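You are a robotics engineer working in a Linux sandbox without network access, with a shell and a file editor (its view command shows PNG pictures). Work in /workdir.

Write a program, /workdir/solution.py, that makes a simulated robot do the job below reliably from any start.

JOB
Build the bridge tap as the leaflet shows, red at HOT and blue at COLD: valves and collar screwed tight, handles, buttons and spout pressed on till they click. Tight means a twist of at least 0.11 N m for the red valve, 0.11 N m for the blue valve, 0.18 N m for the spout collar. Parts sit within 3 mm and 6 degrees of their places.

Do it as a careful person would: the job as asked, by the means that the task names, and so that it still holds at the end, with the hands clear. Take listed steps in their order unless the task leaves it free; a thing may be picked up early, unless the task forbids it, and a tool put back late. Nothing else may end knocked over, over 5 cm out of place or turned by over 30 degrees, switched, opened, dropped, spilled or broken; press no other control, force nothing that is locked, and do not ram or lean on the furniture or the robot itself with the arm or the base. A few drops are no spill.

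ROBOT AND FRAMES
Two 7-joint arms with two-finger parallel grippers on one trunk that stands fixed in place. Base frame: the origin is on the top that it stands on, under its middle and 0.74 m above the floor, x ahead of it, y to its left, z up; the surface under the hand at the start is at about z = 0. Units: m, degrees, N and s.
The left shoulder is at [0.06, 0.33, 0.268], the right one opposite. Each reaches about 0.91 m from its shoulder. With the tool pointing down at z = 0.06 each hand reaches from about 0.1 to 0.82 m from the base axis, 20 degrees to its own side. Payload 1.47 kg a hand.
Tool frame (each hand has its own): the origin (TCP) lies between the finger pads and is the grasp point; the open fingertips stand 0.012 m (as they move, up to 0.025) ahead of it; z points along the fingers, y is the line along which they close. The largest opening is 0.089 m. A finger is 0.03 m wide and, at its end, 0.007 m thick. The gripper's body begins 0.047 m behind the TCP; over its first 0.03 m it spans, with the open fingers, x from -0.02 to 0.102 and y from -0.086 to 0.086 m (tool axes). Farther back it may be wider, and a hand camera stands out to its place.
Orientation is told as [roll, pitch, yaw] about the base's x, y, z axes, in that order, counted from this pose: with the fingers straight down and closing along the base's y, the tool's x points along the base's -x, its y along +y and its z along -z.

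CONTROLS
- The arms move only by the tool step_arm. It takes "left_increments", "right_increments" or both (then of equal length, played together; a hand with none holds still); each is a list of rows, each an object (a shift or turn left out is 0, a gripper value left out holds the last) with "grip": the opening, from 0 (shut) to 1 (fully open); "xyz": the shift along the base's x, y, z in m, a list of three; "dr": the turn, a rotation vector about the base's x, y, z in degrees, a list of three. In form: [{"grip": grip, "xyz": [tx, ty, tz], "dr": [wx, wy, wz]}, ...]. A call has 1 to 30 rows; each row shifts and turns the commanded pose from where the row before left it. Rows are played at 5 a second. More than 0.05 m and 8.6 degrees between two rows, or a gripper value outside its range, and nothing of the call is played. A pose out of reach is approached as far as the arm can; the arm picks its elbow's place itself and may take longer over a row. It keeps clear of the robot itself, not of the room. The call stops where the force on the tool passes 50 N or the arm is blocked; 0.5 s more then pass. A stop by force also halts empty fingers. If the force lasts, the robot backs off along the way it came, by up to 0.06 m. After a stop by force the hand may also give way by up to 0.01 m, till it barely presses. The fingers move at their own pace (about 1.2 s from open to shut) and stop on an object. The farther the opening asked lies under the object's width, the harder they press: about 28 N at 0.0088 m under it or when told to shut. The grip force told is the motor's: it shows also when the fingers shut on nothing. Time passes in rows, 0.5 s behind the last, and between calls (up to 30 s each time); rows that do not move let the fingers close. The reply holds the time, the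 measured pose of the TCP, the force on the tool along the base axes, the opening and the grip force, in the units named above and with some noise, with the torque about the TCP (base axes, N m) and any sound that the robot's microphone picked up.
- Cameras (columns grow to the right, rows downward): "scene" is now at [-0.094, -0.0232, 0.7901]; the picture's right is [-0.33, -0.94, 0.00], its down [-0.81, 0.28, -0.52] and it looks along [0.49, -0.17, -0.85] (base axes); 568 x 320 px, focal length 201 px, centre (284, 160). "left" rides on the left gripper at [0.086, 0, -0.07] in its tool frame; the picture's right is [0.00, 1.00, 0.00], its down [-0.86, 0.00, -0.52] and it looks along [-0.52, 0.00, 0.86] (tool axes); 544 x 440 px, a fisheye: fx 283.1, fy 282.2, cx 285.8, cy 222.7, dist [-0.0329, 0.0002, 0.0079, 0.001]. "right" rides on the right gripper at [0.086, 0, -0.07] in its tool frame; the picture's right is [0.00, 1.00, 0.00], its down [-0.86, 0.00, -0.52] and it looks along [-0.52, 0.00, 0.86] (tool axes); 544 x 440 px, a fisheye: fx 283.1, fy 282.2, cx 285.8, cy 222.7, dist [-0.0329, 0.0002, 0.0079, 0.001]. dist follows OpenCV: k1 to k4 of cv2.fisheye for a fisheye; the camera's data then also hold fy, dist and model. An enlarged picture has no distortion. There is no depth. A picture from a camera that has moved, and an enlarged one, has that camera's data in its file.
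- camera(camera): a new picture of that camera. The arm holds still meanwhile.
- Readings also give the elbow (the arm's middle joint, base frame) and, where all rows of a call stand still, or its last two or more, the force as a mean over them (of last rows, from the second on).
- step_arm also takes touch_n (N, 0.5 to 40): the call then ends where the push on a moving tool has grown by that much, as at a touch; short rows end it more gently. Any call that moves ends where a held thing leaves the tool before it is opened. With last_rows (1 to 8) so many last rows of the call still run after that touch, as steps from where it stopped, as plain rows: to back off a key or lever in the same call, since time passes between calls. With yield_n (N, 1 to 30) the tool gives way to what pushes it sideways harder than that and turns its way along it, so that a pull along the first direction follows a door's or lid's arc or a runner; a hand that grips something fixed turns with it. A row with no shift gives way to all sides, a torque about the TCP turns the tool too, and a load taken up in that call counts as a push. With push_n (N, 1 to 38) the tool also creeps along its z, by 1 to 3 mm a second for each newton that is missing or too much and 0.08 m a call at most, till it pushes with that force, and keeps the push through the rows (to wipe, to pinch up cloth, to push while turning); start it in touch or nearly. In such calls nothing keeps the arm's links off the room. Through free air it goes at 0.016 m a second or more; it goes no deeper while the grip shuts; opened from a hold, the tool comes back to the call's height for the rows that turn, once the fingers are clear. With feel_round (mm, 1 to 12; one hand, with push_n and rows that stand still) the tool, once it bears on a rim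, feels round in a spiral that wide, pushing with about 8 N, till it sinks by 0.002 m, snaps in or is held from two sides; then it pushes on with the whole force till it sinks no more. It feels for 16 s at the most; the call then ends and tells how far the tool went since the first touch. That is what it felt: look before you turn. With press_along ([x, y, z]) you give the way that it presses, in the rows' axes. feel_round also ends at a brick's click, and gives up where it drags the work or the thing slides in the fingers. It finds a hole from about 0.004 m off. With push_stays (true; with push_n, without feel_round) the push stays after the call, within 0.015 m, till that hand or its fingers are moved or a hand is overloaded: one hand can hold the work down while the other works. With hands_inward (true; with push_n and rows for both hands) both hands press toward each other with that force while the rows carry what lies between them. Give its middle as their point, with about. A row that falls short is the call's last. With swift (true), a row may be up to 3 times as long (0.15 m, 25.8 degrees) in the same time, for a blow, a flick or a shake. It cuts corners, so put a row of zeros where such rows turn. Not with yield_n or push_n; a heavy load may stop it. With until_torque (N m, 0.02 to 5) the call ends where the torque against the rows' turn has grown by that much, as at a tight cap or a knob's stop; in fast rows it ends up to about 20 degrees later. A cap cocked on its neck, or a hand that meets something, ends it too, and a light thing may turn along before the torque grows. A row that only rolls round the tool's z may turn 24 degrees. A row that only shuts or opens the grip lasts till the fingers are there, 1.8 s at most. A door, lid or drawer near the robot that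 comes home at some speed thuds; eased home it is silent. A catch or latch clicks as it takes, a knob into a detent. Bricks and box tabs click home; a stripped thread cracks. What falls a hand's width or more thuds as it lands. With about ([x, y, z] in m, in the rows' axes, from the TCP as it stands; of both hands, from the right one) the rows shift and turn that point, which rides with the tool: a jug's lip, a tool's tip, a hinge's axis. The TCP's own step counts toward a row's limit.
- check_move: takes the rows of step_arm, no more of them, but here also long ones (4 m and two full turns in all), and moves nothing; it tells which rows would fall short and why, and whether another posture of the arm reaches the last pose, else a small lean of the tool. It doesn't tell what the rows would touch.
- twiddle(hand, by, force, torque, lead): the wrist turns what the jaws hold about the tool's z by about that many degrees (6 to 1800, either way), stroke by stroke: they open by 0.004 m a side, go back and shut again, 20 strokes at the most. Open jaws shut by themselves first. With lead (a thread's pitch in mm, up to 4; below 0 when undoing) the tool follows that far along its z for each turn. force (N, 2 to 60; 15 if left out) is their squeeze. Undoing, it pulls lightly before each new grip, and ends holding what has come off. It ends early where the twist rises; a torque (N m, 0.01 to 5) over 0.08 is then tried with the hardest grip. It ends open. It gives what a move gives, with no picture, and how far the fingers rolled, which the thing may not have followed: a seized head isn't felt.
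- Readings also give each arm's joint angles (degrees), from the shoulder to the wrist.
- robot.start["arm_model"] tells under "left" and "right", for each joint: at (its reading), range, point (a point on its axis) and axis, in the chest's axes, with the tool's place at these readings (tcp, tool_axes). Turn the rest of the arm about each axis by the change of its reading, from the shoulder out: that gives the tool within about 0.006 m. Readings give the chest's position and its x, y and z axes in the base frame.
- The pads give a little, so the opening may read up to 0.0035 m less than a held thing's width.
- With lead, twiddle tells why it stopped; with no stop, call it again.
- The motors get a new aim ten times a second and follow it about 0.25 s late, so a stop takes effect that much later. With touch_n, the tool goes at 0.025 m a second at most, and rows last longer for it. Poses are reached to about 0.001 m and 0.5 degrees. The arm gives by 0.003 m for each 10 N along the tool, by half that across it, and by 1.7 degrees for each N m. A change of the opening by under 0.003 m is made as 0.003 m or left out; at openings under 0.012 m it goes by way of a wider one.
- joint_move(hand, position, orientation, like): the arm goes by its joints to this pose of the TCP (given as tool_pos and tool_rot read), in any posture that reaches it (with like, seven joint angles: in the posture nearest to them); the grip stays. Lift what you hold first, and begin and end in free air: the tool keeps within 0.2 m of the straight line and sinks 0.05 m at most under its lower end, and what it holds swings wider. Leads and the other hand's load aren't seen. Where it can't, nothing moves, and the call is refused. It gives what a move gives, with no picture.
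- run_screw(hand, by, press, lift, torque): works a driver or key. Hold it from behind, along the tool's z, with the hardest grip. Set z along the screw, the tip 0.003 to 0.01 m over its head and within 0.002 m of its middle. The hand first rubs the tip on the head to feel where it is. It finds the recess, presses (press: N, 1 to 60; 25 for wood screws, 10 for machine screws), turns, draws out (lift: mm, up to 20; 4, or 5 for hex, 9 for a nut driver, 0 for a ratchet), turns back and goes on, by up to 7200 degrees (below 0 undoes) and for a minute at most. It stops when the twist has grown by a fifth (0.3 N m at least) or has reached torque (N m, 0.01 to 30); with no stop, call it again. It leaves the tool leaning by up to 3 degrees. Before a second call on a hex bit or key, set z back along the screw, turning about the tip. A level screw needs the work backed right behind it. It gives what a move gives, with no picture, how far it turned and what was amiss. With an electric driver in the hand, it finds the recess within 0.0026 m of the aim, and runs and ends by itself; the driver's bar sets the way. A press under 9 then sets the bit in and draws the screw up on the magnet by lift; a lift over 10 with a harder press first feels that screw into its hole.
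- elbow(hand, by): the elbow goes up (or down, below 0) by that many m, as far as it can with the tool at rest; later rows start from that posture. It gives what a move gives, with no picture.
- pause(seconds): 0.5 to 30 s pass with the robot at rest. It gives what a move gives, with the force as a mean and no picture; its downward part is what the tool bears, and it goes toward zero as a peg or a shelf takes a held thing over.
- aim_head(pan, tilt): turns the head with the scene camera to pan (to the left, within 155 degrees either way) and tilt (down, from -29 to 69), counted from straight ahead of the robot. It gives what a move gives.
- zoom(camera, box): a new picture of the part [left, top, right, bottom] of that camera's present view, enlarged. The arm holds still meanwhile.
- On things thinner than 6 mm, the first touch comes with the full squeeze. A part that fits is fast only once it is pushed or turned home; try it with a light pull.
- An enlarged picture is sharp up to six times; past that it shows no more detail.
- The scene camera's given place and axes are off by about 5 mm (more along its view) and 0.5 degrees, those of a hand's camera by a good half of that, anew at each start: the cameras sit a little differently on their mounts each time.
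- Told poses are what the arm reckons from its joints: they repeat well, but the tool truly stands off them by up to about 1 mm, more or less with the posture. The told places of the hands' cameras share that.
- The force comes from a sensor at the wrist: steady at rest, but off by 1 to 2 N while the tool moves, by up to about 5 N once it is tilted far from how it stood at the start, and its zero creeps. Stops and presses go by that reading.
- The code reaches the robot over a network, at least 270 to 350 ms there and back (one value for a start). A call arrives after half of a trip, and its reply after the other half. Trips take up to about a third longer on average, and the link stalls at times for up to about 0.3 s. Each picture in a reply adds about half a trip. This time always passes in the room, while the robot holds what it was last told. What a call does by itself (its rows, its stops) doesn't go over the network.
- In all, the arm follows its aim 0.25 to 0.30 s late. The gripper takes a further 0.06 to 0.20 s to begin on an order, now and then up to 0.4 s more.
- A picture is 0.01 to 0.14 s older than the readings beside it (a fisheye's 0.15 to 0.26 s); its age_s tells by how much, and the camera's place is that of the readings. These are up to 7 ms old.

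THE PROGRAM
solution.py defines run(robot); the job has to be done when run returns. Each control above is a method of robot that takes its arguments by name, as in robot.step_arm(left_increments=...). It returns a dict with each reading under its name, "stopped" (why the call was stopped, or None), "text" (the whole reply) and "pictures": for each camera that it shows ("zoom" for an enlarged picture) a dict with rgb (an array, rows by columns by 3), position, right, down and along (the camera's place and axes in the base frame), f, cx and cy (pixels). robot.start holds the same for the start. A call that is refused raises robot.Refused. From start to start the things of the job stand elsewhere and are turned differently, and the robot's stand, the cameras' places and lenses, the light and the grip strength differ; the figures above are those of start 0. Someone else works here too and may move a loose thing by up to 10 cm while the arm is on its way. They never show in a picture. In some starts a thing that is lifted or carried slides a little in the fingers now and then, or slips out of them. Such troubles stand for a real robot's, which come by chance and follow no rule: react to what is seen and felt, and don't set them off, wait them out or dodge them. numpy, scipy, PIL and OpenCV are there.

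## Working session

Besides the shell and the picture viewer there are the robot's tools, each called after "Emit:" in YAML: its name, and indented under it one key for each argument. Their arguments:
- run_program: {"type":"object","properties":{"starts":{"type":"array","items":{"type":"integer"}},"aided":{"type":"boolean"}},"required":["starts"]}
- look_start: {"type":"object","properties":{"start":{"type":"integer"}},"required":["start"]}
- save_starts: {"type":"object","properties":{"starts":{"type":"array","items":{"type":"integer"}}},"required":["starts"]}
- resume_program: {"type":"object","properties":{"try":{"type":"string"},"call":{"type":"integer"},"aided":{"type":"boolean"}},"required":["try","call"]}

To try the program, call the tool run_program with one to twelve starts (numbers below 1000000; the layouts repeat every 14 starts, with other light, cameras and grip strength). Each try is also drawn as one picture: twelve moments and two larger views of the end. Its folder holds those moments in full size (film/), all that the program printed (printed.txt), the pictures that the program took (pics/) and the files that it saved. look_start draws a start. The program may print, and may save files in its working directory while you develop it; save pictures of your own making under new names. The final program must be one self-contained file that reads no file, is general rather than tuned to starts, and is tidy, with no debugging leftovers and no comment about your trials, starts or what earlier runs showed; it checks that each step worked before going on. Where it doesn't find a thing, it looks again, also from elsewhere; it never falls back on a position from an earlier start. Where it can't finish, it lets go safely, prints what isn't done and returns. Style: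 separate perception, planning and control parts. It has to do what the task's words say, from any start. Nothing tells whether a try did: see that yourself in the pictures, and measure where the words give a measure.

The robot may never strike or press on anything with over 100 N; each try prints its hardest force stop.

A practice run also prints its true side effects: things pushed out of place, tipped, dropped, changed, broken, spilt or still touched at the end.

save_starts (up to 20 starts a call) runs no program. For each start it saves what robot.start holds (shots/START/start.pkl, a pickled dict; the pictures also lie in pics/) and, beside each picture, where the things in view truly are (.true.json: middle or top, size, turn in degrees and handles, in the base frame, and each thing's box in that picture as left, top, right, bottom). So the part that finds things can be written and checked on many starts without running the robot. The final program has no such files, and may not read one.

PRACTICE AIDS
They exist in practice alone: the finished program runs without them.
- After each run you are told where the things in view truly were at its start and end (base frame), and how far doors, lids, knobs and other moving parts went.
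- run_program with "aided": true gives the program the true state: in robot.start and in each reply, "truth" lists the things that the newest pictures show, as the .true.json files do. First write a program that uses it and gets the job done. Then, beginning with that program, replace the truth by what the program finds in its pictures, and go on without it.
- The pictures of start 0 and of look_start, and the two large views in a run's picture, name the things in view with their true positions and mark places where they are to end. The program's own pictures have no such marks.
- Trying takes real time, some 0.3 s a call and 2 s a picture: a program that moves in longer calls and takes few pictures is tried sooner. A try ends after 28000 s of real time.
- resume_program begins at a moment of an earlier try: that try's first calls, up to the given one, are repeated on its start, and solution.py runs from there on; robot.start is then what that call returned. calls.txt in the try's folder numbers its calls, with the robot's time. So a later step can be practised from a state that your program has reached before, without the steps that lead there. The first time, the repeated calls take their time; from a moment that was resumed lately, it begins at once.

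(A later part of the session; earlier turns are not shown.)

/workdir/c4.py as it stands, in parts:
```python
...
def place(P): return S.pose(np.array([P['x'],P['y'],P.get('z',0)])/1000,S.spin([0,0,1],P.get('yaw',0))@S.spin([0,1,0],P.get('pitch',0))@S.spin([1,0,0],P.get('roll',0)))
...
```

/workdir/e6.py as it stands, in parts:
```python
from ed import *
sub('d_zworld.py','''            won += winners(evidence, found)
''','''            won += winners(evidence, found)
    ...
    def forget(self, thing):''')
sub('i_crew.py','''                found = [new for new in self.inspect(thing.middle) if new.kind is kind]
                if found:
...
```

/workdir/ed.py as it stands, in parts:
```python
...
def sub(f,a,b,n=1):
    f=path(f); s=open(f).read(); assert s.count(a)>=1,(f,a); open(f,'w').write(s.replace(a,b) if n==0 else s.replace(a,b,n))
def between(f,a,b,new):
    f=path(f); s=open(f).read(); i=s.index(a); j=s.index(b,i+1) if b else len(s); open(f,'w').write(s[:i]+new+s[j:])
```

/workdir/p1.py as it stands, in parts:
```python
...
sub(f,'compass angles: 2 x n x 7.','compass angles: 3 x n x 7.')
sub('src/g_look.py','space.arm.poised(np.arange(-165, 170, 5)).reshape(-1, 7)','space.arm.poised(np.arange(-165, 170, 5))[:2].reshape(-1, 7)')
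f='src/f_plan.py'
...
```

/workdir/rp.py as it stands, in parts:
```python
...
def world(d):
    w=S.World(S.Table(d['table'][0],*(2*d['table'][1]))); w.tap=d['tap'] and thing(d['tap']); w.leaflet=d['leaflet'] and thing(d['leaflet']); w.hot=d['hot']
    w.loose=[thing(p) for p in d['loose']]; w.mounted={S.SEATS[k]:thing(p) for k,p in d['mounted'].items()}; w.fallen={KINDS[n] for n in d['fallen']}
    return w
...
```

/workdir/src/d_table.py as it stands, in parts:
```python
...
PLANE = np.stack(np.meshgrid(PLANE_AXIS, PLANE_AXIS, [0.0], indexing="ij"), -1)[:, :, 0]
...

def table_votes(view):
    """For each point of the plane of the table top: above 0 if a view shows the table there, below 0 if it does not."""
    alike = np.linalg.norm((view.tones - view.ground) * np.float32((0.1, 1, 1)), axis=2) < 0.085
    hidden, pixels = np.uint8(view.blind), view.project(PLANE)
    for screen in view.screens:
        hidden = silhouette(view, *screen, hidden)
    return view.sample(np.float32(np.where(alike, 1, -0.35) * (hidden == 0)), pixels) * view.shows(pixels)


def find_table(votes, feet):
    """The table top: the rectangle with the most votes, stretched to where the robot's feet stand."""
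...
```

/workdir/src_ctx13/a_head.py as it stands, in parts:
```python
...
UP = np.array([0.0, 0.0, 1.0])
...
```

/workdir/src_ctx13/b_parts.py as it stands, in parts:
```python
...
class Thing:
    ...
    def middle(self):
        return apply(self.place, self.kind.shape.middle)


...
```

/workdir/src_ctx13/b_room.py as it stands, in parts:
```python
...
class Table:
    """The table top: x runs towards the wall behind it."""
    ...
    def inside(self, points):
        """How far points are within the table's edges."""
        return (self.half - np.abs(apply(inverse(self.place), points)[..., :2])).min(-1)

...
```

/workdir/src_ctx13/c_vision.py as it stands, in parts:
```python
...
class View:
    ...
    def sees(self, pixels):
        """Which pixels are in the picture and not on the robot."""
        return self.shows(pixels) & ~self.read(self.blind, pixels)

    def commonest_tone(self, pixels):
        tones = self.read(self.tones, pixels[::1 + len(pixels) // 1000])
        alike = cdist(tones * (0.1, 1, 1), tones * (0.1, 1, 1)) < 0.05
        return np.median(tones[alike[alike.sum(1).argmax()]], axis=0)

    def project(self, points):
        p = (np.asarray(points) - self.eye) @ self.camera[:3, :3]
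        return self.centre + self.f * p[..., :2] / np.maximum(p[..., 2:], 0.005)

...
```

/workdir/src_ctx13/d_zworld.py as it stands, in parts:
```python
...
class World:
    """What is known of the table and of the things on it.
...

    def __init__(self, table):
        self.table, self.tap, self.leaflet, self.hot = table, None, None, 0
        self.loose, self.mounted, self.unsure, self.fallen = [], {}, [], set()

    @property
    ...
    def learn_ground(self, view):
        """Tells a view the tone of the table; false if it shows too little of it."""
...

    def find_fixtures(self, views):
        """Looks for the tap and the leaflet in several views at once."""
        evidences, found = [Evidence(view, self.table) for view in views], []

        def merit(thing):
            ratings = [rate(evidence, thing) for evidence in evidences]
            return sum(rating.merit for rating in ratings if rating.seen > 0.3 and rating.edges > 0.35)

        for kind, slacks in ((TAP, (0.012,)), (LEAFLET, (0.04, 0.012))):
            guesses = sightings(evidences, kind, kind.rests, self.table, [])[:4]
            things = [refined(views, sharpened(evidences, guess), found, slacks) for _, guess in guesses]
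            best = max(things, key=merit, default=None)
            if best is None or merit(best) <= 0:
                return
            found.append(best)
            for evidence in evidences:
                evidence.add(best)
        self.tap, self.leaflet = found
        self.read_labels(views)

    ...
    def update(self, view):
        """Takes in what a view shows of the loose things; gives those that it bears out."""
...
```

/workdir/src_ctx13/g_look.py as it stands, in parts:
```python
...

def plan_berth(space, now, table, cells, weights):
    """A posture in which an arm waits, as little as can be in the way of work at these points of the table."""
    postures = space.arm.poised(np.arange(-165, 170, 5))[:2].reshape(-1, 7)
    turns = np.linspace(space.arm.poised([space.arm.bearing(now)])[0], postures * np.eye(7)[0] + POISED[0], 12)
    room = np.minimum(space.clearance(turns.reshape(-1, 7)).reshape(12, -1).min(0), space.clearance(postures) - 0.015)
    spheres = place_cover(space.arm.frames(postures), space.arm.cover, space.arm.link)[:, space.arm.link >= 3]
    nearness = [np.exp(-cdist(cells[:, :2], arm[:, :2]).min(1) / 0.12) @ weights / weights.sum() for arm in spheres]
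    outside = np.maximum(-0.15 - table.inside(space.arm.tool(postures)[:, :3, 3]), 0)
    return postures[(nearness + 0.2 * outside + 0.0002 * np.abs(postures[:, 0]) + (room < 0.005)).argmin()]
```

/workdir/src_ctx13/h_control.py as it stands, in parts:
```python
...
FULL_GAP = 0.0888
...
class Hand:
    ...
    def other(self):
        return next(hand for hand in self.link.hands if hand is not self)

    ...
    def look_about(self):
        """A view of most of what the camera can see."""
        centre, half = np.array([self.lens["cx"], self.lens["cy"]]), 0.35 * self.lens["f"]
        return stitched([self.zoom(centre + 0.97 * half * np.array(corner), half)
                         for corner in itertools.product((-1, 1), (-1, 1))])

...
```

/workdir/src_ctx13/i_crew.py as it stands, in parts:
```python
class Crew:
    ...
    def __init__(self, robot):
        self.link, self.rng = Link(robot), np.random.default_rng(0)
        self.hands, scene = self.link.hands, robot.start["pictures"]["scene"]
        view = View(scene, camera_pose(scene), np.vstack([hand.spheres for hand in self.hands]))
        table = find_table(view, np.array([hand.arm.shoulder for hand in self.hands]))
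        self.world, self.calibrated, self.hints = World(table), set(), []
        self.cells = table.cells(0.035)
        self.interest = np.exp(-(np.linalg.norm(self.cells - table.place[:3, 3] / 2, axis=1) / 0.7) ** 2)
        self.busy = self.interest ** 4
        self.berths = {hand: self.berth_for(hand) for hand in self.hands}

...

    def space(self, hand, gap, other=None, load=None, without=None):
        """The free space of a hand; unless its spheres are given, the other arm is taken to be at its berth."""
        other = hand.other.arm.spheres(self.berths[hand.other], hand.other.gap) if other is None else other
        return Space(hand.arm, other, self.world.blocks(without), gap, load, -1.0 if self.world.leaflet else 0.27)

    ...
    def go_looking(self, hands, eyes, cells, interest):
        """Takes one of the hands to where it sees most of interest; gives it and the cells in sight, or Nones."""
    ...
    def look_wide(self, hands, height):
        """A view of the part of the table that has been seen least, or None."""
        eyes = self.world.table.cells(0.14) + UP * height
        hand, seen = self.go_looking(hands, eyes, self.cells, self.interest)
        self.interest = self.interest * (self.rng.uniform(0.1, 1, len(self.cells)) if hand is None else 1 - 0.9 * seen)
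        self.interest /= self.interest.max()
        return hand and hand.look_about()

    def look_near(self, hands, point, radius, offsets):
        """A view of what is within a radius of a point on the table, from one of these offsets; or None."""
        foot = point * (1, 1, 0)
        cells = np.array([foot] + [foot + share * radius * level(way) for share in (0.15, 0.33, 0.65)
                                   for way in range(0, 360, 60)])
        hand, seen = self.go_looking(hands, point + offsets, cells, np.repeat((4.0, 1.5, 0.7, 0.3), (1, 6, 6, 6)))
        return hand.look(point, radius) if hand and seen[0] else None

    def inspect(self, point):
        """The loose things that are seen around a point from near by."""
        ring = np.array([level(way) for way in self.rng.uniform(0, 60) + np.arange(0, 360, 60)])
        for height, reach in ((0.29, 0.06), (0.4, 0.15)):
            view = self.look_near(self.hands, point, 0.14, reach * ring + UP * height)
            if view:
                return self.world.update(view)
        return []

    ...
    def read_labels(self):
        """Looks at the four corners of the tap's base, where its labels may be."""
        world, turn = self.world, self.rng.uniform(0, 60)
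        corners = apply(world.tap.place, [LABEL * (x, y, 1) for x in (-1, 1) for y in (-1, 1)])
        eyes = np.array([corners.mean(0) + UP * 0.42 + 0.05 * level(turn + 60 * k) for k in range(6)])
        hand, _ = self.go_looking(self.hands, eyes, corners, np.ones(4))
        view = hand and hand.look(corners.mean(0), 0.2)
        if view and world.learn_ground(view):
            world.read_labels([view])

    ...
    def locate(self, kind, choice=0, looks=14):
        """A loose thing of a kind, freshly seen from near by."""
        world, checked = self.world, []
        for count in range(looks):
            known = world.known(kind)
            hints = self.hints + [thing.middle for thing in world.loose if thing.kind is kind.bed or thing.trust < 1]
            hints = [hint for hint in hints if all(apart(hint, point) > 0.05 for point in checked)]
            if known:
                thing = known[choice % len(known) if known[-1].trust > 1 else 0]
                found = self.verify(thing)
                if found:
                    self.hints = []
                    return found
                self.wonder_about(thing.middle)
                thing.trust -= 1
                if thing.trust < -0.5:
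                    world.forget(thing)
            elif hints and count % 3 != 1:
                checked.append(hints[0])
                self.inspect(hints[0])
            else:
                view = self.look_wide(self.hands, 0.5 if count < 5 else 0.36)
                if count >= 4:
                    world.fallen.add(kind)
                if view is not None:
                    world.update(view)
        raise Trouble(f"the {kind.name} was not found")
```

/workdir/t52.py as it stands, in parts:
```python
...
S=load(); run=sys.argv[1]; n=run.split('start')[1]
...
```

```bash
cd /workdir; export OMP_NUM_THREADS=1 OPENBLAS_NUM_THREADS=1; python - <<'E'
from ed import *
sub('d_table.py','''def table_votes(view):''','''def tone_at_mast(view):
    """The commonest tone around the robot's mast, which stands on the table."""
    near = view.project(PLANE[np.hypot(PLANE[..., 0] - 0.15, PLANE[..., 1]) < 0.3])
    return view.commonest_tone(near[view.sees(near)])


def table_votes(view):''')
sub('d_zworld.py','''    def __init__(self, table):
        self.table, self.tap, self.leaflet, self.hot = table, None, None, 0
        self.loose, self.mounted, self.unsure, self.fallen = [], {}, [], set()
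''','''    def __init__(self, feet):
        self.feet, self.votes, self.table = feet, 0, None
        self.tap, self.leaflet, self.hot = None, None, 0
        self.loose, self.mounted, self.unsure, self.fallen = [], {}, [], set()
''')
sub('d_zworld.py','''    def find_fixtures(self, views):''','''    def learn_table(self, view):
        """Takes in what a wide view shows of how far the table goes."""
        self.votes = self.votes + table_votes(view)
        self.table = find_table(self.votes, self.feet)

    def find_fixtures(self, views):''')
between('i_crew.py','''        table = find_table(view''','''    def space(self''','''        view.ground = tone_at_mast(view)
        self.world = World(np.array([hand.arm.shoulder * (1, 1, 0) for hand in self.hands]))
        self.world.learn_table(view)
        self.calibrated, self.hints, self.cells = set(), [], PLANE[::4, ::4].reshape(-1, 3)
        self.interest = handiness(self.world.table, self.cells)
        self.berths = {hand: self.berth_for(hand) for hand in self.hands}

    def berth_for(self, hand):
        return plan_berth(self.space(hand, FULL_GAP, hand.other.spheres), hand.joints, self.world.table)

''')
between('i_crew.py','''        eyes = self.world.table.cells(0.14)''','''    def look_near(''','''        world, on = self.world, self.world.table.inside(self.cells) > 0.02
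        hand, seen = self.go_looking(hands, world.table.cells(0.14) + UP * height, self.cells[on], self.interest[on])
        self.interest[on] *= self.rng.uniform(0.1, 1, on.sum()) if hand is None else 1 - 0.9 * seen
        self.interest = np.minimum(self.interest / self.interest[on].max(), 1)
        view = hand and hand.look_about()
        if view and world.learn_ground(view):
            world.learn_table(view)
            return view
        return None

''')
sub('i_crew.py','''            if view and world.learn_ground(view):
                views = views[-2:] + [view]''','''            if view:
                views = views[-2:] + [view]''')
sub('i_crew.py','''                if view is not None:
                    world.update(view)''','''                if view:
                    world.update(view)''')
sub('g_look.py','''def plan_berth(space, now, table, cells, weights):
    """A posture in which an arm waits, as little as can be in the way of work at these points of the table."""
''','''def handiness(table, cells):
    """How likely things are to be set out at these points: most so between the robot and the table's middle."""
    return np.exp(-(np.linalg.norm(cells - table.place[:3, 3] / 2, axis=1) / 0.7) ** 2)


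def plan_berth(space, now, table):
    """A posture in which an arm waits, as little as can be in the way of work on the table."""
    cells = table.cells(0.035)
    weights = handiness(table, cells) ** 4
''')
E
cat ed.py; sed -n 1,30p src/i_crew.py; cat src/j_job.py | sed -n 1,135p; cat src/g_grasp.py
```

```text
import os
def path(f): return f if f.startswith('/') else '/workdir/'+f if '/' in f else '/workdir/src/'+f
def sub(f,a,b,n=1):
    f=path(f); s=open(f).read(); assert s.count(a)>=1,(f,a); open(f,'w').write(s.replace(a,b) if n==0 else s.replace(a,b,n))
def between(f,a,b,new):
    f=path(f); s=open(f).read(); i=s.index(a); j=s.index(b,i+1) if b else len(s); open(f,'w').write(s[:i]+new+s[j:])
class Crew:
    """Moves the two arms through the world, one at a time while the other waits, and looks at things."""

    def __init__(self, robot):
        self.link, self.rng = Link(robot), np.random.default_rng(0)
        self.hands, scene = self.link.hands, robot.start["pictures"]["scene"]
        view = View(scene, camera_pose(scene), np.vstack([hand.spheres for hand in self.hands]))
        view.ground = tone_at_mast(view)
        self.world = World(np.array([hand.arm.shoulder * (1, 1, 0) for hand in self.hands]))
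        self.world.learn_table(view)
        self.calibrated, self.hints, self.cells = set(), [], PLANE[::4, ::4].reshape(-1, 3)
        self.interest = handiness(self.world.table, self.cells)
        self.berths = {hand: self.berth_for(hand) for hand in self.hands}

    def berth_for(self, hand):
        return plan_berth(self.space(hand, FULL_GAP, hand.other.spheres), hand.joints, self.world.table)

    def space(self, hand, gap, other=None, load=None, without=None):
        """The free space of a hand; unless its spheres are given, the other arm is taken to be at its berth."""
        other = hand.other.arm.spheres(self.berths[hand.other], hand.other.gap) if other is None else other
        return Space(hand.arm, other, self.world.blocks(without), gap, load, -1.0 if self.world.leaflet else 0.27)

    def travel(self, hand, posture):
        load = cover_of(*hand.load.screen) if hand.load else None
        for hop in (0.9, 0.5, 0.3, 0.2):
            route = self.space(hand, hand.gap, hand.other.spheres, load).route(hand.joints, posture, self.rng)
            if route is None:
                break
            with contextlib.suppress(Refusal):
                if hand.follow(route, hop):
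# ======================================================================
# THE JOB
# ======================================================================

ATTEMPTS = 9
PLAY, LEAST_PLAY = 0.012, 0.007
CLEAR = 0.035
# Where a part is aimed, one try after another: mm off its seat along the line of sight and across it.
AIMS = ((0, 0), (0, 0), (-1.4, 0), (1.4, 0), (0, 1.2), (0, -1.2))


def matched(kind, T, model):
    """The pose model, turned about its axis as near to T as the look of a thing of this kind allows."""
    off = heading((model[:3, :3].T @ T[:3, :3])[:, 0])
    return model @ turned(UP, off - wrap(off, kind.period) if kind.period > 60 else off)


class Porter:
    """Picks parts up, carries them and puts them down on the table."""

    def __init__(self, crew):
        self.crew, self.world, self.hands = crew, crew.world, crew.hands
        self.feet = np.array([np.zeros(3)] + [hand.arm.shoulder * (1, 1, 0) for hand in self.hands])

    def obstacles(self, girth, without=None):
        """What stands on the table, with the robot's feet as posts of some radius."""
        things = [thing for thing in self.world.things if thing is not without]
        return Obstacles(blocks_of(things) + [(pose(foot), (0, 0, 0.3), girth) for foot in self.feet])

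    def spots(self, avoid):
        return free_spots(self.world.table, self.obstacles(0.13), self.world.tap.place[:3, 3], self.feet, avoid)

    def transfers(self, thing, holds, goal_sets, rise, fine):
        """The ways in which the hands can take a thing to the first set of goals that is within their reach."""
        for goals in goal_sets:
            found = []
            for hand, hold in itertools.product(self.hands, holds):
                gap = hold.width + (LEAST_PLAY if fine else PLAY)
                spaces = self.crew.space(hand, gap), self.crew.space(hand, gap, None, finger_cover(hold.least), thing)
                found.append((hand, plan_transfer(*spaces, hand.joints, thing, hold, goals, rise, fine)))
            if any(transfer.hold for _, transfer in found):
                return found
        return []

    def found_again(self, hand, thing):
        """A thing as the hand above it sees it, or None."""
        view = hand.look(thing.middle, max(0.07, thing.kind.shape.radius))
        if self.world.upset(thing):
            seen = self.world.reconsider([view], thing)
        else:
            found = [seen for seen in self.world.update(view) if seen.kind is thing.kind]
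            seen = min(found, key=lambda seen: apart(seen.middle, thing.middle), default=None)
        if seen is None or apart(seen.middle, thing.middle) > (0.05 if seen.trust > 1 else 0.012):
            self.crew.wonder_about(thing.middle)
            return None
        return seen

    def as_planned(self, hand, seen, thing, transfer):
        """Whether a thing that is seen anew can still be taken as was planned."""
        if np.linalg.norm(seen.middle - thing.middle) > 0.012 or angle(seen.place[:3, 2], thing.place[:3, 2]) > 15:
            return False
        seen.place = matched(seen.kind, thing.place, seen.place)
        return self.crew.space(hand, transfer.gap).hand_clearance((seen.place @ transfer.grasp)[None])[0] > -0.0012

    def pick(self, hand, thing, transfer):
        """Takes a thing up."""
        tool, hold = thing.place @ transfer.grasp, transfer.hold
        hand.glide(backed(tool, thing.kind.standoff))
        hand.creep(tool)
        hand.grip(0)
        if not hold.fits(hand.gap):
            hand.grip(transfer.gap)
            self.world.fallen.add(thing.kind)
            raise Trouble(f"the {thing.kind.name} did not come between the fingers as it should")
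        self.world.forget(thing)
        place = inverse(hand.tool) @ thing.place
        place[1, 3] = inverse(transfer.grasp)[1, 3]
        hand.load = Thing(thing.kind, place)
        way = thing.place[:3, 2] if thing.place[2, 2] > 0.8 else UP
        hand.glide(shifted(hand.target, way * HOVER), 0.012)
        self.look_at_load(hand)

    def look_at_load(self, hand, view=None):
        """Finds how a part sits in the fingers now; true if it was made out."""
        held = hand.held
        view = view or hand.look(apply(held.place, UP * 0.02) if held.kind is SPOUT else held.middle, 0.045)
        tool = view.screens[0][1]
        thing, share = in_fingers(view, Thing(held.kind, tool @ hand.load.place), tool)
        if share > 0.5:
            hand.load = Thing(held.kind, inverse(tool) @ thing.place)
        return share > 0.5

    def carry(self, hand, goals, rise, gap, graces=(0, 0.002, 0.004)):
        """Takes a held part to above one of the goals, or to above one that is higher by a grace; gives it."""
        space = self.crew.space(hand, gap, load=finger_cover(hand.gap))
        for grace in graces:
            lifted = pose(UP * grace) @ goals
            goal, posture, _ = plan_placing(space, hand.joints, hand.load.kind, inverse(hand.load.place), lifted, rise)
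            if goal is not None:
                self.crew.send(hand, posture)
                return goal
        raise NoWay(f"the {hand.load.kind.name} cannot be set down as it is held")

    def put_down(self, hand, goals, gap, graces=(0, 0.002, 0.004)):
        goal = self.carry(hand, goals, HOVER, gap, graces)
        known = self.look_at_load(hand)
        tool = goal @ inverse(hand.load.place)
        hand.glide(raised(tool, 0.02), 0.02 if known else 0.005, touch_n=3)
        hand.glide(raised(tool, -0.006 - apply(goal, hand.load.kind.shape.cloud)[:, 2].min()), 0.003, touch_n=2.5)
        thing = hand.let_go(gap)
        self.world.loose.append(Thing(thing.kind, thing.place, 1.0))
        if thing.place[2, 2] < 0.95 or not known:
            self.world.fallen.add(thing.kind)

    def drag(self, thing):
        """Draws a thing that cannot be gripped clear of its neighbours, with the shut fingertips on its top."""
        top, shifts = plan_drag(thing, self.obstacles(0.07, thing), self.world.table)
        for shift in shifts:
            tools = [touching(top + off * shift + UP * 0.001, axes)
                     for off in (0, 0.12) for axes in leant(np.eye(4), [0], range(0, 360, 30))]
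            with contextlib.suppress(NoWay):
                hand, chain = self.crew.visit([[raised(T, HOVER), T, shifted(T, shift)] for T in tools], 0, thing)
                seen = self.found_again(hand, thing)
                if seen and apart(seen.middle, thing.middle) < 0.012:
                    tool = shifted(chain[1], seen.middle - thing.middle)
                    hand.glide(raised(tool, 0.012))
                    hand.glide(raised(tool, -0.006), 0.002, touch_n=4)
                    hand.glide(shifted(hand.target, shift), 0.003, push_n=5)
                    hand.glide(raised(hand.target, HOVER), 0.01)
                    seen.place = shifted(seen.place, shift)
                    self.world.fallen.add(thing.kind)
                return
        raise NoWay(f"the {thing.kind.name} cannot be reached")

    def recover(self):
HOVER = 0.05
OVERSHOOT = 0.0015


def shows_spigot(grasps):
    """At which grasps of the spout the hand's camera sees the spigot."""
    spigot = UP * 0.012
    local = np.einsum("ni,nij->nj", spigot - grasps[:, :3, 3], grasps[:, :3, :3])
    ahead = unit(local - MOUNT[:3, 3]) @ MOUNT[:3, 2] > np.cos(np.radians(38))
    return (ahead & ~blocked(MOUNT[:3, 3], local, hand_cover(BY_PIPE.width))
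            & ~blocked(spigot, apply(grasps, MOUNT[None, :3, 3])[:, 0], cover_of(SPOUT.shape, np.eye(4))))


def off_bulges(hold, grasps):
    """At which grasps the pads keep off whatever stands out beyond their opening."""
    x, y, z = np.moveaxis((hold.shape.skin[0] - grasps[:, None, :3, 3]) @ grasps[:, :3, :3], 2, 0)
    beyond, behind = np.abs(y) - hold.width / 2, fingertip(hold.width) - z
    return ~((np.abs(x) < 0.016) & (beyond > 0.0004) & (beyond < 0.012) & (behind > -0.0005) & (behind < 0.04)).any(1)


@functools.lru_cache(maxsize=None)
def grasps_of(hold, fine):
    """Tool poses in a part's frame, their costs, and for each the number of its direction."""
    tip, line, found = fingertip(hold.width), hold.line, []
    anchors = line[12::12] if hold is BY_PIPE else line.mean(0, keepdims=True)
    depths = (2.5, 4, 6, 8.5, 12, 16) if fine else (4, 6, 8.5, 12, 16, 22)
    across, tilts = range(-15, 16, 3) if fine else (0, -6, 6, -11, 11), range(-165, 181, 15)
    if hold is BY_BALLS:
        depths, across, tilts = (6.5, 8.5), (0,), (0, -10, 10, 170, 180, 190)
    offsets = np.array([(x * MM, 0, depth * MM - tip) for depth in depths for x in across])
    frames = hold.frames or about_axis(*range(0, 360, 6 if fine else 20))
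    for way, (frame, tilt) in enumerate(itertools.product(frames, tilts)):
        axes = frame @ TOOL_DOWN @ spin((0, 1, 0), tilt)
        places = (anchors[:, None] + offsets @ axes.T).reshape(-1, 3)
        x, y, z = np.moveaxis((line - places[:, None]) @ axes, 2, 0)
        on = (np.abs(x) < 0.0135) & (np.abs(y) < hold.width / 2 + 0.001) & (z < tip - 0.002) & (z > tip - 0.036)
        count = np.maximum(on.sum(1), 1)
        edge = np.maximum((z * on).sum(1) / count - tip + 0.008, 0) + 0.3 * np.abs((x * on).sum(1)) / count
        depth = np.tile(offsets[:, 2] + tip, len(anchors))
        costs = 1 - np.minimum(count, 24) / min(len(line), 24) + 60 * edge + 2 * depth
        poses = np.tile(pose(axes=axes), (len(places), 1, 1))
        poses[:, :3, 3] = places
        if hold is BY_PIPE:
            costs += 6 * ~shows_spigot(poses)
        good = on.sum(1) >= hold.cover
        if hold.shape:
            good[good] = off_bulges(hold, poses[good])
        found.append((poses[good], costs[good], np.full(good.sum(), way)))
    return [np.concatenate(column) for column in zip(*found)]


def backed(tool, distance):
    """A pose on the way by which the open hand comes to a grasp and withdraws from it."""
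    return shifted(tool, distance * unit(UP - tool[:3, 2]))


def pickable(thing, hold, fine):
    """The grasps of a thing that come from above, with their costs and directions."""
    grasps, costs, ways = grasps_of(hold, fine)
    tools = thing.place @ grasps
    slopes = np.abs(tools[:, 2, :3])
    lowest = tools[:, 2, 3] - slopes @ (0.012, hold.width / 2 + 0.008, fingertip(hold.width))
    steepest = 0.75 if fine and thing.place[2, 2] < 0.7 else 0.3
    good = (tools[:, 2, 2] < -0.45) & (slopes[:, 1] < steepest) & (lowest > 0)
    return grasps[good], (costs + 2.5 * (1 + tools[:, 2, 2]) + 4 * slopes[:, 1])[good], ways[good]


def tightness(space, tools, standoff):
    """The cost of how near the gripper comes to things at these grasps and on its way to them and away."""
    costs, ways = np.zeros(len(tools)), unit(UP - tools[:, :3, 2])
    for shifts in [ways * distance for distance in np.linspace(0, standoff, round(standoff / 0.02) + 1)] + [UP * 0.025]:
        free, moved = np.isfinite(costs), tools.copy()
        moved[:, :3, 3] += shifts
        if free.any():
            room = space.hand_clearance(moved[free])
            costs[free] = np.maximum(costs[free], np.where(room > 0, 300 * np.maximum(0.004 - room, 0), np.inf))
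    return costs


def pick_chain(tool, kind):
    return [backed(tool, kind.standoff), tool, raised(tool, HOVER)]


def place_chain(tool, kind, rise):
    return [raised(tool, rise), raised(tool, rise / 2), tool, backed(tool, kind.standoff)]


@dataclass
class Transfer:
    """A way to take a thing and put it elsewhere: the grasp, the posture to begin from, the opening and the goals."""
    cost: float = np.inf
    hold: Hold = None
    grasp: np.ndarray = None
    posture: np.ndarray = None
    gap: float = 0.0
    goals: np.ndarray = None


def lean_costs(goals, grasps):
    """For each goal and grasp, the cost of holding the tool other than pointing down; it may not point up."""
    slope = goals[:, 2, :3] @ grasps[:, :3, 2].T
    return np.where(slope < 0.1, 1 + slope, np.inf)


def plan_placing(space, now, kind, grasp, goals, rise):
    """Of the goals for a held part, the best one, the posture above it and the cost."""
    leans = lean_costs(goals, grasp[None])[:, 0]
    goals = goals[leans < leans.min() + 0.02]
    goals = goals[space.hand_clearance(goals @ grasp) > 0] if len(goals) else goals
    for batch in (goals[k::1 + len(goals) // 10] for k in range(min(len(goals), 1 + len(goals) // 10))):
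        postures, costs = space.postures([place_chain(T @ grasp, kind, rise) for T in batch], now)
        if np.isfinite(costs).any():
            return batch[costs.argmin()], postures[costs.argmin()], costs.min()
    return None, None, np.inf


def has_room(space, goals, grasp):
    """Whether the hand with this grasp is free at one of the goals that suit the grasp best."""
    best = lean_costs(goals, grasp[None])[:, 0].argsort()[:24]
    return space.hand_clearance(goals[best] @ grasp).max() > 0


def plan_transfer(space, laden, now, thing, hold, goals, rise, fine):
    """A good way for an arm to take a thing to one of some poses; laden is its free space once it has the thing."""
    best, tried = Transfer(), 0
    grasps, costs, ways = pickable(thing, hold, fine)
    if len(grasps) == 0 or len(goals) == 0:
        return best
    costs = costs + lean_costs(goals, grasps).min(0)
    costs[~space.within_reach(thing.place @ grasps)] = np.inf
    lowest = {way: costs[ways == way].min() for way in np.unique(ways[np.isfinite(costs)])}
    queue = sorted(lowest, key=lowest.get)
    for batch in (queue[k:k + 18] for k in range(0, len(queue), 18)):
        if lowest[batch[0]] + 1 > best.cost or tried >= 12:
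            break
        index = np.flatnonzero(np.isin(ways, batch))
        costs[index] += tightness(space, thing.place @ grasps[index], thing.kind.standoff)
        index = index[np.argsort(costs[index])][:np.isfinite(costs[index]).sum()]
        leaders = index[np.unique(ways[index], return_index=True)[1]]
        postures, efforts = space.postures([pick_chain(thing.place @ grasps[i], thing.kind) for i in leaders], now)
        for k in np.argsort(costs[leaders] + efforts)[:np.isfinite(efforts).sum()]:
            if costs[leaders[k]] + efforts[k] + 0.6 > best.cost or tried >= (3 if best.hold else 12):
                break
            i = next((i for i in index[ways[index] == ways[leaders[k]]] if has_room(laden, goals, grasps[i])), None)
            if i is not None:
                tried += 1
                total = costs[i] + efforts[k] + plan_placing(laden, postures[k], thing.kind, grasps[i], goals, rise)[2]
                if total < best.cost:
                    best = Transfer(total, hold, grasps[i], postures[k], space.gap, goals)
    return best


def alike(kind, T):
    """The poses in which a part does as well as in this one."""
    return np.array([T @ turned(UP, turn) for turn in range(0, 360, kind.period if kind.period > 60 else 20)])


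def free_spots(table, obstacles, near, feet, avoid, count=5):
    """Places on the table with room around them: close to a point, far from the robot's feet, not at one to avoid."""
    cells = table.cells(0.02)
    cells = cells[(table.inside(cells) > 0.1) & (np.linalg.norm((cells - avoid)[:, :2], axis=1) > 0.03)]
    room = obstacles.clearance(np.c_[cells + UP * 0.02, np.zeros(len(cells))], 0.09)
    cramped = np.maximum(0.28 - cdist(cells[:, :2], feet[:, :2]), 0).sum(1)
    costs, spots = np.linalg.norm(cells - near, axis=1) + 4 * (0.09 - room) + 2 * cramped, []
    costs[room < 0.045] = np.inf
    while len(spots) < count and np.isfinite(costs).any():
        spots.append(cells[costs.argmin()])
        costs[np.linalg.norm(cells - spots[-1], axis=1) < 0.1] = np.inf
    return spots


def poses_at(shape, spots, turns, height=0.0005):
    """Poses in which a shape is just over the table at these spots, turned in these ways and about the vertical."""
    axes = [spin(UP, yaw) @ R for R in turns for yaw in range(0, 360, 45)]
    return np.array([settled(shape, pose(spot - R @ shape.middle, R), height) for spot in spots for R in axes])


def put_downs(kind, spots, height=0.0005):
    """Sets of poses in which a part may be let go on the table at these spots, the most useful first.

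    A part that is let go on an edge tips over from there, onto its foot or its side.
    """
    def tilted(tilt):
        return [(tilt, roll) for roll in range(30 * (kind.period == 60), 360 if tilt % 180 else 1, kind.period or 20)]

    tilts = (0, 30, 60, 75, 180) if kind is HANDLE else (0, 30, 90, 105, 180) if kind.falls else (90,)
    for option in [kind.falls] if kind is SPOUT else map(tilted, tilts):
        yield poses_at(kind.shape, spots, [spin((0, 1, 0), tilt) @ spin(UP, roll) for tilt, roll in option], height)


def plan_drag(thing, obstacles, table):
    """For a thing that cannot be gripped where it is: its top, and the shifts that draw it clear, the best first."""
    points = apply(thing.place, thing.kind.shape.skin[0])
    upper = points[points[:, 2] > points[:, 2].max() - 0.001]
    top = np.r_[np.median(upper[:, :2], axis=0), upper[:, 2].max()]
    shifts = np.array([0.035 * level(way) for way in range(0, 360, 15)])
    spheres = np.pad(points[::3] + np.linspace(0, shifts, 8)[:, :, None], ((0, 0), (0, 0), (0, 0), (0, 1)))
    room = obstacles.clearance(spheres, 0.3).min(2)
    gains = room.mean(0) + 0.3 * np.minimum(table.inside(top + shifts), 0.15)
    return top, shifts[np.argsort(-gains)[:6]]


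def from_above(T, height, gap):
    """The tool pointing down the axis of a thing at T, with its fingertips at a height above the foot."""
    return T @ pose(UP * (height + fingertip(gap)), TOOL_DOWN)


def leant(place, leans, turns):
    """Axes of a tool over a thing at a pose: turned about its own z, and leant about the thing's y."""
    return [place[:3, :3] @ spin((0, 1, 0), lean) @ spin(UP, turn) @ TOOL_DOWN for lean in leans for turn in turns]


def touching(point, axes):
    """The pose of a tool with these axes whose shut fingertips touch a point from above."""
    tips = fingers_shape(0.0).cloud @ axes.T
    return pose(point - tips[tips[:, 2] < tips[:, 2].min() + 0.0002].mean(0), axes)


def plan_strokes(space, now, grips, standoff):
    """For turning a part by the last joint from one of these grips: the cost, the first posture and the stroke."""
    postures, costs = space.postures([[raised(T, standoff), T] for T in grips], now, steady=True)
    for stroke in (240, 120, 60):
        for i in np.argsort(costs)[:np.isfinite(costs).sum()]:
            low = space.arm.solve(grips[i], postures[[i]])[0][0]
            sweep = np.outer(np.linspace(-stroke / 2, stroke / 2, stroke // 10 + 1), np.eye(7)[6]) * space.arm.roll
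            passed = np.vstack([low + sweep, postures[[i]] + sweep[0]])
            if abs(low[6]) + stroke / 2 < 152 and space.clearance(passed).min() > 0:
                return costs[i] + 240 / stroke, postures[i] + sweep[0], stroke
    return np.inf, None, 0
```

```bash
cd /workdir; export OMP_NUM_THREADS=1 OPENBLAS_NUM_THREADS=1; python - <<'E'
from ed import *
sub('j_job.py','''np.array([np.zeros(3)] + [hand.arm.shoulder * (1, 1, 0) for hand in self.hands])''','''np.vstack([np.zeros(3), self.world.feet])''')
sub('./rp.py','''w=S.World(S.Table(d['table'][0],*(2*d['table'][1]))); ''','''w=S.World(np.array([[0.06,0.33,0],[0.06,-0.33,0]])); w.table=S.Table(d['table'][0],*(2*d['table'][1])); ''')
E
grep -n "World(\|find_table\|plan_berth\|\.busy" exp/debug.py exp/resume.py exp/inject*.py t22.py t36.py t52.py | cut -c1-150; awk '/===== blue button/,0' runs/040_start84/out.txt | head -60 | cut -c1-200; sed -n 135,290p src/j_job.py
```

```text
t52.py:19:for o,nm in ((S,'find_table'),(S,'true_mount'),(S,'stitched'),(S.World,'learn_ground'),(S.World,'find_fixtures'),(S.World,'update'),(S,'plan
    def recover(self):
        """Gets the hands free and clear of things, and sets down what they still hold."""
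        for hand in self.hands:
            for _ in range(3):
                with contextlib.suppress(Trouble):
                    self.free(hand)
                    break

    def free(self, hand):
        load, hand.load = hand.load, None
        hand.play([{}] * 5)
        if load and hand.empty:
            self.world.fallen.add(load.kind)
            self.crew.wonder_about(hand.tool[:3, 3])
        elif load:
            hand.load = load
        elif hand.reading("grasp_force") > 5 and not hand.empty:
            hand.grip(hand.gap + LEAST_PLAY)
        for _ in range(1 if hand.load else 3):
            if self.crew.space(hand, 0).hand_clearance(hand.tool[None])[0] < 0.015:
                hand.glide(raised(hand.tool, HOVER) if hand.load else backed(hand.tool, 0.04), 0.005, touch_n=15)
        if hand.load:
            self.unload(hand)

    def unload(self, hand):
        """Puts a held part down: in a pose that it can keep, or else as it hangs when the tool points down."""
        self.look_at_load(hand)
        kind, spots, gap = hand.load.kind, self.spots(np.zeros(3)), hand.gap + PLAY
        for goals in put_downs(kind, spots):
            with contextlib.suppress(NoWay):
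                return self.put_down(hand, goals, gap)
        hanging = poses_at(kind.shape, spots, [TOOL_DOWN @ hand.load.place[:3, :3]])
        self.put_down(hand, hanging, gap, (0, 0.004, 0.01, 0.02))


class Step:
    """One step of the leaflet: a part is fetched, set on its seat and made fast.

    handled tells whether the part has been in a hand, screwed how far it was turned, and setbacks
    what has come of each way to fetch it, so that another is taken the next time.
    """

    def __init__(self, porter, seat):
        self.porter, self.crew, self.world = porter, porter.crew, porter.world
        self.seat, self.kind, self.clicks = seat, seat.kind, porter.crew.link.clicks
        self.handled, self.tight, self.screwed, self.vain_presses, self.resets = False, False, 0.0, 0, 0
        self.setbacks = collections.Counter()

    @property
    def mounted(self):
        return self.world.mounted.get(self.seat)

    @property
    def fast(self):
        return self.tight or self.seat.clicks and self.crew.link.clicks > self.clicks

    def do(self):
        """Does the step, and tries again where something goes wrong."""
        for attempt in range(ATTEMPTS):
            try:
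                if self.handled:
                    self.review()
                if not self.mounted:
                    self.bring(attempt)
                if self.seat.pitch and not self.fast:
                    self.screw()
                if self.seat.clicks and not self.fast:
                    self.press()
                return
            except Trouble as trouble:
                last = trouble
                print(f"Setback with the {self.seat.name}: {trouble}.")
                self.porter.recover()
        raise last

    # ---- Fetching ----

    def bring(self, attempt):
        """Fetches the part and sets it on its seat; if it cannot go there at once, it is first moved elsewhere."""
        porter, seen = self.porter, None
        for _ in range(8):
            thing, seen = seen or self.crew.locate(self.kind, attempt), None
            self.world.unsure = []
            hand, transfer, direct = self.choose(thing)
            if hand is None:
                porter.drag(thing)
                continue
            self.setbacks[hand, direct] += 0.7
            self.crew.send(hand, transfer.posture, transfer.gap)
            seen = porter.found_again(hand, thing)
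            if seen and porter.as_planned(hand, seen, thing, transfer):
                porter.pick(hand, seen, transfer)
                self.handled = True
                if direct:
                    return self.insert(hand, transfer)
                porter.put_down(hand, transfer.goals, transfer.gap)
                self.setbacks.update({(either, False): 2 for either in porter.hands})
                seen = None
        raise Trouble(f"the {self.kind.name} could not be picked up")

    def to_seat(self, thing, fine):
        """The ways to take a thing to the seat."""
        seat = self.seat
        goals = alike(self.kind, self.world.seat_pose(seat, seat.carried - OVERSHOOT))
        return self.porter.transfers(thing, self.kind.holds[:1], [goals], seat.mouth + CLEAR - seat.carried, fine)

    def to_table(self, thing, fine):
        """The ways to take a thing to a free spot; the spout is laid so that it can go on from there, if it can be."""
        kind, spots = self.kind, self.porter.spots(thing.middle)
        goal_sets = list(put_downs(kind, spots, 0.007 if fine and kind.falls else 0.0005))
        if kind is SPOUT:
            handy = (T for T in goal_sets[0] if T[2, 1] * thing.place[2, 1] > -0.5
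                     and any(transfer.cost < 6 for _, transfer in self.to_seat(Thing(kind, T), False)))
            goal_sets.insert(0, np.array(list(itertools.islice(handy, 12))))
        return self.porter.transfers(thing, kind.holds, goal_sets, HOVER, fine)

    def choose(self, thing, directs=(True, False)):
        """The hand and the transfer for a thing, and whether it goes to its seat or to a free spot; or Nones."""
        best, least, detour = (None, None, None), np.inf, 5 if self.kind is SPOUT else 2.2
        for fine, direct in itertools.product((False, True), directs):
            extra = {hand: 1.5 * fine + detour * (not direct) + self.setbacks[hand, direct] for hand in self.crew.hands}
            if least < min(extra.values()) + 1.3:
                continue
            for hand, transfer in (self.to_seat if direct else self.to_table)(thing, fine):
                cost = transfer.cost + extra[hand] + 10 * bool(transfer.hold and transfer.goals[0, 2, 2] < -0.9)
                if cost < least:
                    best, least = (hand, transfer, direct), cost
        return best

    # ---- Setting in ----

    def aim(self, hand, offset):
        """Lines the held part up just above its seat, or an offset from there; gives how much higher the seat seems."""
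        seat, world = self.seat, self.world
        for _ in range(4):
            mouth = world.seat_pose(seat, seat.mouth)[:3, 3]
            view = hand.look((hand.held.place[:3, 3] + mouth) / 2 + UP * 0.006, 0.055)
            if not self.porter.look_at_load(hand, view) and not self.porter.look_at_load(hand):
                raise Trouble(f"the {self.kind.name} was not made out in the fingers")
            rise, share = world.align(view, seat, [hand.held.screen])
            if share <= 0.4:
                rise, share = world.align(hand.look(mouth, 0.11), seat, [hand.held.screen])
            if share <= 0.4:
                raise Trouble("the tap was not made out")
            goal = matched(self.kind, hand.held.place, world.seat_pose(seat, seat.mouth + rise + 0.012))
            goal = shifted(goal, spin(UP, heading(mouth - view.eye)) @ np.r_[offset, 0] * MM)
            step = difference(goal, hand.held.place)
            hand.glide(goal @ inverse(hand.load.place), 0.01)
            if np.linalg.norm(step[:3]) < 0.003 and np.linalg.norm(step[3:]) < np.radians(3):
                break
        return rise

    def set_in(self, hand, hold, rise):
        """Lowers the held part, and presses it home if it clicks and is held firmly; true if it went in.

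        A part that is not held firmly must not bear on anything on the way, as it would tip in the fingers and jam.
```

```bash
cd /workdir; grep -n "=====" runs/040_start84/out.txt | cut -c1-100; n=$(grep -n "=====" runs/040_start84/out.txt | tail -1 | cut -d: -f1); tail -n +$n runs/040_start84/out.txt | head -48 | sed "s/  */ /g;s/'//g;s/, /,/g" | cut -c1-200
```

```text
8:  75.9 ===== red valve at HOT call 46 [309, 228]
35: 324.1 ===== blue valve at COLD call 177 [309, 228]
62: 559.2 ===== valve shroud at HOT call 300 [309, 228]
76: 622.1 ===== valve shroud at COLD call 336 [309, 228]
90: 680.7 ===== cross handle at HOT call 371 [309, 228]
108: 770.3 ===== cross handle at COLD call 418 [309, 228]
124: 863.6 ===== red index button at HOT call 469 [309, 228]
144: 951.0 ===== blue index button at COLD call 523 [309, 228]
 951.0 ===== blue index button at COLD call 523 [309,228]
 958.5 view 76 0.9s valve block 0.65,spout collar 1.86,blue button 1.78 | missing 
 958.5 plan [304.3 -62.1 7.8] tilt 0 right direct cost 1.0 gap 31.0 lean 0/0 1.2s
 979.5 view 77 0.5s blue button 1.81 | missing 
 979.5 again [-1.6 1.5 0.0][0.0 0.0 0.0]
 988.4 held 78 [0.1 -0.0 0.2][0.0 -1.0 -0.0] 0.82
 988.4 picked gap 0.0189 28.1
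 992.6 heard thud F [1.1,-2.3,-0.8]
 992.6 stopped 544 stopped (right hand): the held thing left the tool; the commanded pose is now the measured one
 992.6 TROUBLE the blue index button slipped out of the fingers [do,bring,insert,carry,send,travel,follow,<genexpr>,swing,checked] call 544
1002.0 align 79 [0.4 0.9] -> [402.6 -359.3] yaw 44.94 rise -0.2 share 0.68
1002.0 on_seat 79 None 0.16 0.61
1010.0 view 80 0.9s spout collar 1.78,blue button 0.42 | missing 
1017.0 view 81 1.0s spout collar 1.78,blue button(fallen) 1.55 | missing 
1045.3 reconsider [82,83] blue index button tilt 90 -> (tilt 90,[397.9 -271.4 9.2],1.50) 2.2s
1045.3 NO PLAN [397.9 -271.4 9.2] 4.2s
1045.3 DRAG [397.9 -271.4 9.2]
1045.3 TROUBLE the blue index button cannot be reached [do,bring,drag] call 576
1061.8 view 84 0.9s spout collar 1.78,blue button(fallen) 1.57 | missing 
1076.7 reconsider [85,86] blue index button tilt 91 -> (tilt 90,[398.0 -271.6 9.2],1.50) 2.0s
1076.7 NO PLAN [398.0 -271.6 9.2] 4.4s
1076.7 DRAG [398.0 -271.6 9.2]
1076.7 TROUBLE the blue index button cannot be reached [do,bring,drag] call 593
1099.8 view 87 1.0s blue button(fallen) 1.62 | missing 
1115.8 reconsider [88,89,90] blue index button tilt 91 -> (tilt 90,[399.5 -271.4 9.2],1.50) 2.8s
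1115.8 NO PLAN [399.5 -271.4 9.2] 4.3s
1115.8 DRAG [399.5 -271.4 9.2]
1115.8 TROUBLE the blue index button cannot be reached [do,bring,drag] call 613
1133.5 view 91 1.1s spout collar 0.59,blue button(fallen) 1.69 | missing 
1156.9 reconsider [92,93] blue index button tilt 90 -> (tilt 90,[399.4 -270.9 9.2],1.50) 2.2s
1156.9 NO PLAN [399.4 -270.9 9.2] 4.0s
1156.9 DRAG [399.4 -270.9 9.2]
1156.9 TROUBLE the blue index button cannot be reached [do,bring,drag] call 631
1177.2 view 94 1.0s spout collar 1.77,blue button(fallen) 1.56 | missing 
1205.5 reconsider [95,96] blue index button tilt 91 -> (tilt 90,[398.8 -271.5 9.2],1.50) 2.1s
1205.5 NO PLAN [398.8 -271.5 9.2] 3.8s
1205.5 DRAG [398.8 -271.5 9.2]
1205.5 TROUBLE the blue index button cannot be reached [do,bring,drag] call 656
1221.1 view 97 1.1s blue button(fallen) 1.61 | missing 
1236.8 reconsider [98,99] blue index button tilt 91 -> (tilt 90,[399.4 -271.1 9.2],1.50) 1.9s
1236.8 NO PLAN [399.4 -271.1 9.2] 4.2s
1236.8 DRAG [399.4 -271.1 9.2]
1236.8 TROUBLE the blue index button cannot be reached [do,bring,drag] call 672
1254.0 view 100 1.1s spout collar 0.51,blue button(fallen) 1.68 | missing 
1282.3 reconsider [101,102] blue index button tilt 90 -> (tilt 90,[398.9 -271.8 9.2],1.50) 2.1s
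1282.3 NO PLAN [398.9 -271.8 9.2] 4.3s
1282.3 DRAG [398.9 -271.8 9.2]
1282.3 TROUBLE the blue index button cannot be reached [do,bring,drag] call 694
```

```bash
cd /workdir; export OMP_NUM_THREADS=1 OPENBLAS_NUM_THREADS=1; python rp.py 040_start84 81 82 83 -p; grep -n "^TAP" -B1 -A16 src/b_parts.py; grep -n "BUTTON" src/b_parts.py | head; cat src/f_plan.py | sed -n 1,48p; grep -n "def hand_cover" -B2 -A28 src/e_arm.py
```

```text
196-MAST = mast_shape()
197:TAP = Kind("tap", tap_shape(), 180)
198-LEAFLET = Kind("leaflet", leaflet_shape(), 360)
199-VALVE_BLOCK = Kind("valve block", Shape([Prism(rectangle(-55, 55, -25, 25), 0, 20)], 0.003), 180,
200-                   hole=(0.028, 0, 0.008))
201-SPOUT_BLOCK = Kind("spout block", Shape([Prism(rectangle(-60, 60, -35, 35), 0, 40)], 0.003), 180,
202-                   hole=(0.031, 0, 0.01))
203-BY_HEXAGON = Hold(0.024, 0.0278, stretch((0, 20.5), (0, 29.5)), 6, about_axis(*range(0, 360, 15)))
204-BY_THREAD = Hold(0.0178, 0.0178, stretch((0, 2), (0, 19)), 6)
205-BY_ENDS = Hold(0.064, 0.067, np.outer((0, 0.066), UP), 2,
206-               tuple(spin(UP, 30 + turn) @ spin((1, 0, 0), 90 + skew + flip)
207-                     for turn in (0, 60, 120) for skew in (0, -7, 7, -14, 14, -21, 21) for flip in (0, 180)))
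208-BY_HEAD = Hold(0.019, 0.019, stretch((0, 8), (0, 14)), 4, firm=False)
209-BY_FLANGE = Hold(0.03, 0.03, stretch((0, 16), (0, 25)), 6)
210-BY_SLEEVE = Hold(0.0252, 0.0252, stretch((0, 1), (0, 9)), 6, shape=bush_shape())
211-BY_BALLS = Hold(0.044, 0.0455, stretch((0, 11), (0, 13)), 3, about_axis(45, 135, 225, 315))
212-BY_TIPS = Hold(0.0597, 0.0597, stretch((0, 11), (0, 13)), 3, about_axis(0, 90, 180, 270))
213-BY_PIPE = Hold(0.022, 0.022, stretch((0, 45), (0, 110), (3.8, 129), (14.6, 145.4), (31, 156)), 20,
217:RED_BUTTON, BLUE_BUTTON = (Kind(f"{colour} index button", button_shape(colour), 0, (BY_HEAD,),
227:PARTS = (SPOUT, RED_VALVE, BLUE_VALVE, HANDLE, COLLAR, SHROUD, BUSH, RED_BUTTON, BLUE_BUTTON)
239:         Seat(RED_BUTTON, 1, 0.172, 0.1685, 0.1682, 0.167, clicks=True),
240:         Seat(BLUE_BUTTON, -1, 0.172, 0.1685, 0.1682, 0.167, clicks=True),
class Space:
    """The free space of one arm while the other stands still. Clearances are net of safety margins.

    Elbow and hand stay above floor, for as long as it is not known what stands on the table.
    """

    def __init__(self, arm, other, blocks, gap, load=None, floor=-1.0):
        self.arm, self.obstacles, self.other, self.floor = arm, Obstacles(blocks + MAST.blocks), other, floor
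        self.gap, self.hand = gap, hand_cover(gap) if load is None else np.vstack([hand_cover(gap), load])
        self.hand_margin = np.where(self.hand[:, 2] > -0.035, 0.001, 0.004)
        self.link = np.r_[arm.link, np.full(len(self.hand), 7)]
        self.cover = np.vstack([arm.cover, np.c_[apply(arm.home, self.hand[:, :3]), self.hand[:, 3]]])
        self.margin = np.r_[np.full(len(arm.link), 0.01), self.hand_margin]
        self.bulky = (self.cover[:, 3] > 0.009) | (np.arange(len(self.link)) % 4 == 0)

    def hand_clearance(self, tools):
        """The clearance of the gripper alone at these tool poses."""
        fixed, rooms = np.vstack([self.other, self.arm.cover[self.arm.link == 0]]), []
        for batch in np.array_split(tools, 1 + len(tools) // BATCH):
            spheres = carried(self.hand, batch)
            rooms.append(np.minimum((self.obstacles.clearance(spheres) - self.hand_margin).min(1),
                                    between(spheres[:, self.bulky[len(self.arm.link):]], fixed) - OWN_MARGIN))
        return np.concatenate(rooms)

    def within_reach(self, tools):
        return np.linalg.norm(tools[..., :3, 3] - 0.25 * tools[..., :3, 2] - self.arm.shoulder, axis=-1) < 0.76

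    def clearance(self, Q):
        """The clearance of the whole arm in these postures."""
        if len(Q) > BATCH:
            return np.concatenate([self.clearance(Q[k:k + BATCH]) for k in range(0, len(Q), BATCH)])
        spheres = place_cover(self.arm.frames(Q), self.cover, self.link)
        moving = self.link >= 2
        least = (self.obstacles.clearance(spheres[:, moving]) - self.margin[moving]).min(1)
        least = np.minimum(least, between(spheres[:, moving & self.bulky], self.other) - OWN_MARGIN)
        least = np.minimum(least, (spheres[..., 2] - spheres[..., 3])[:, self.link >= 3].min(1) - self.floor)
        for outer, inner in ((7, (0, 1, 2, 3, 4)), (6, (0, 1, 2)), (5, (0, 1)), (4, (0,))):
            a, b = spheres[:, (self.link == outer) & self.bulky], spheres[:, np.isin(self.link, inner)]
            least = np.minimum(least, between(a, b) - (OWN_MARGIN if outer >= 6 else 0.005))
        return least

    def narrowest(self, a, b, floor):
        """The least clearance on the joints' straight way between two postures, or one that is under a floor."""
        way, least = np.linspace(a, b, 2 + int(np.abs(b - a) @ JOINT_SWEEP / 0.02)), np.inf
        for k in range(min(3, len(way))):
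            if least >= floor:
                least = min(least, self.clearance(way[k::3]).min())
        return least
158-
159-
160:def hand_cover(gap):
161-    """Spheres that cover the gripper at an opening, in the tool frame."""
162-    half, tip = gap / 2 / MM, fingertip(gap) / MM
163-    swing = np.arcsin((half - 9) / 55) + 0.4
164-    capsules = [((89, 0, -79), (89, 0, -79), 23), ((75, 0, -90), (40, 0, -115), 10),
165-                ((-46, 0, -82), (-46, 0, -98), 22), ((0, -14, -112), (0, 14, -112), 38),
166-                ((0, -42, -146), (0, 42, -146), 15), ((0, -18, -82), (0, 18, -82), 33),
167-                ((0, -26, -62), (0, 26, -62), 23)]
168-    for side in (-1, 1):
169-        knee = (0, side * (35 + 44 * np.sin(swing)), -91 + 44 * np.cos(swing))
170-        capsules += [((0, side * (half + 6), tip - 19), (0, side * (half + 10), tip - 44), 9.5),
171-                     ((0, side * (half + 12), tip - 48), knee, 14), (knee, (0, side * 35, -91), 13)]
172-    return np.vstack([beads(*capsule, spacing=1.4) for capsule in capsules] + [finger_cover(gap)])
173-
174-
175-def carried(spheres, poses):
176-    """The spheres (n x m x 4) at each of n poses."""
177-    moved = np.tile(spheres, (len(poses), 1, 1))
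178-    moved[..., :3] = apply(poses, spheres[:, :3])
179-    return moved
180-
181-
182-def place_cover(frames, cover, link):
183-    """The spheres of a cover (n x m x 4) for n sets of link motions."""
184-    spheres = np.tile(cover, (len(frames), 1, 1))
185-    for k in np.unique(link):
186-        spheres[:, link == k] = carried(cover[link == k], frames[:, k])
187-    return spheres
188-
```

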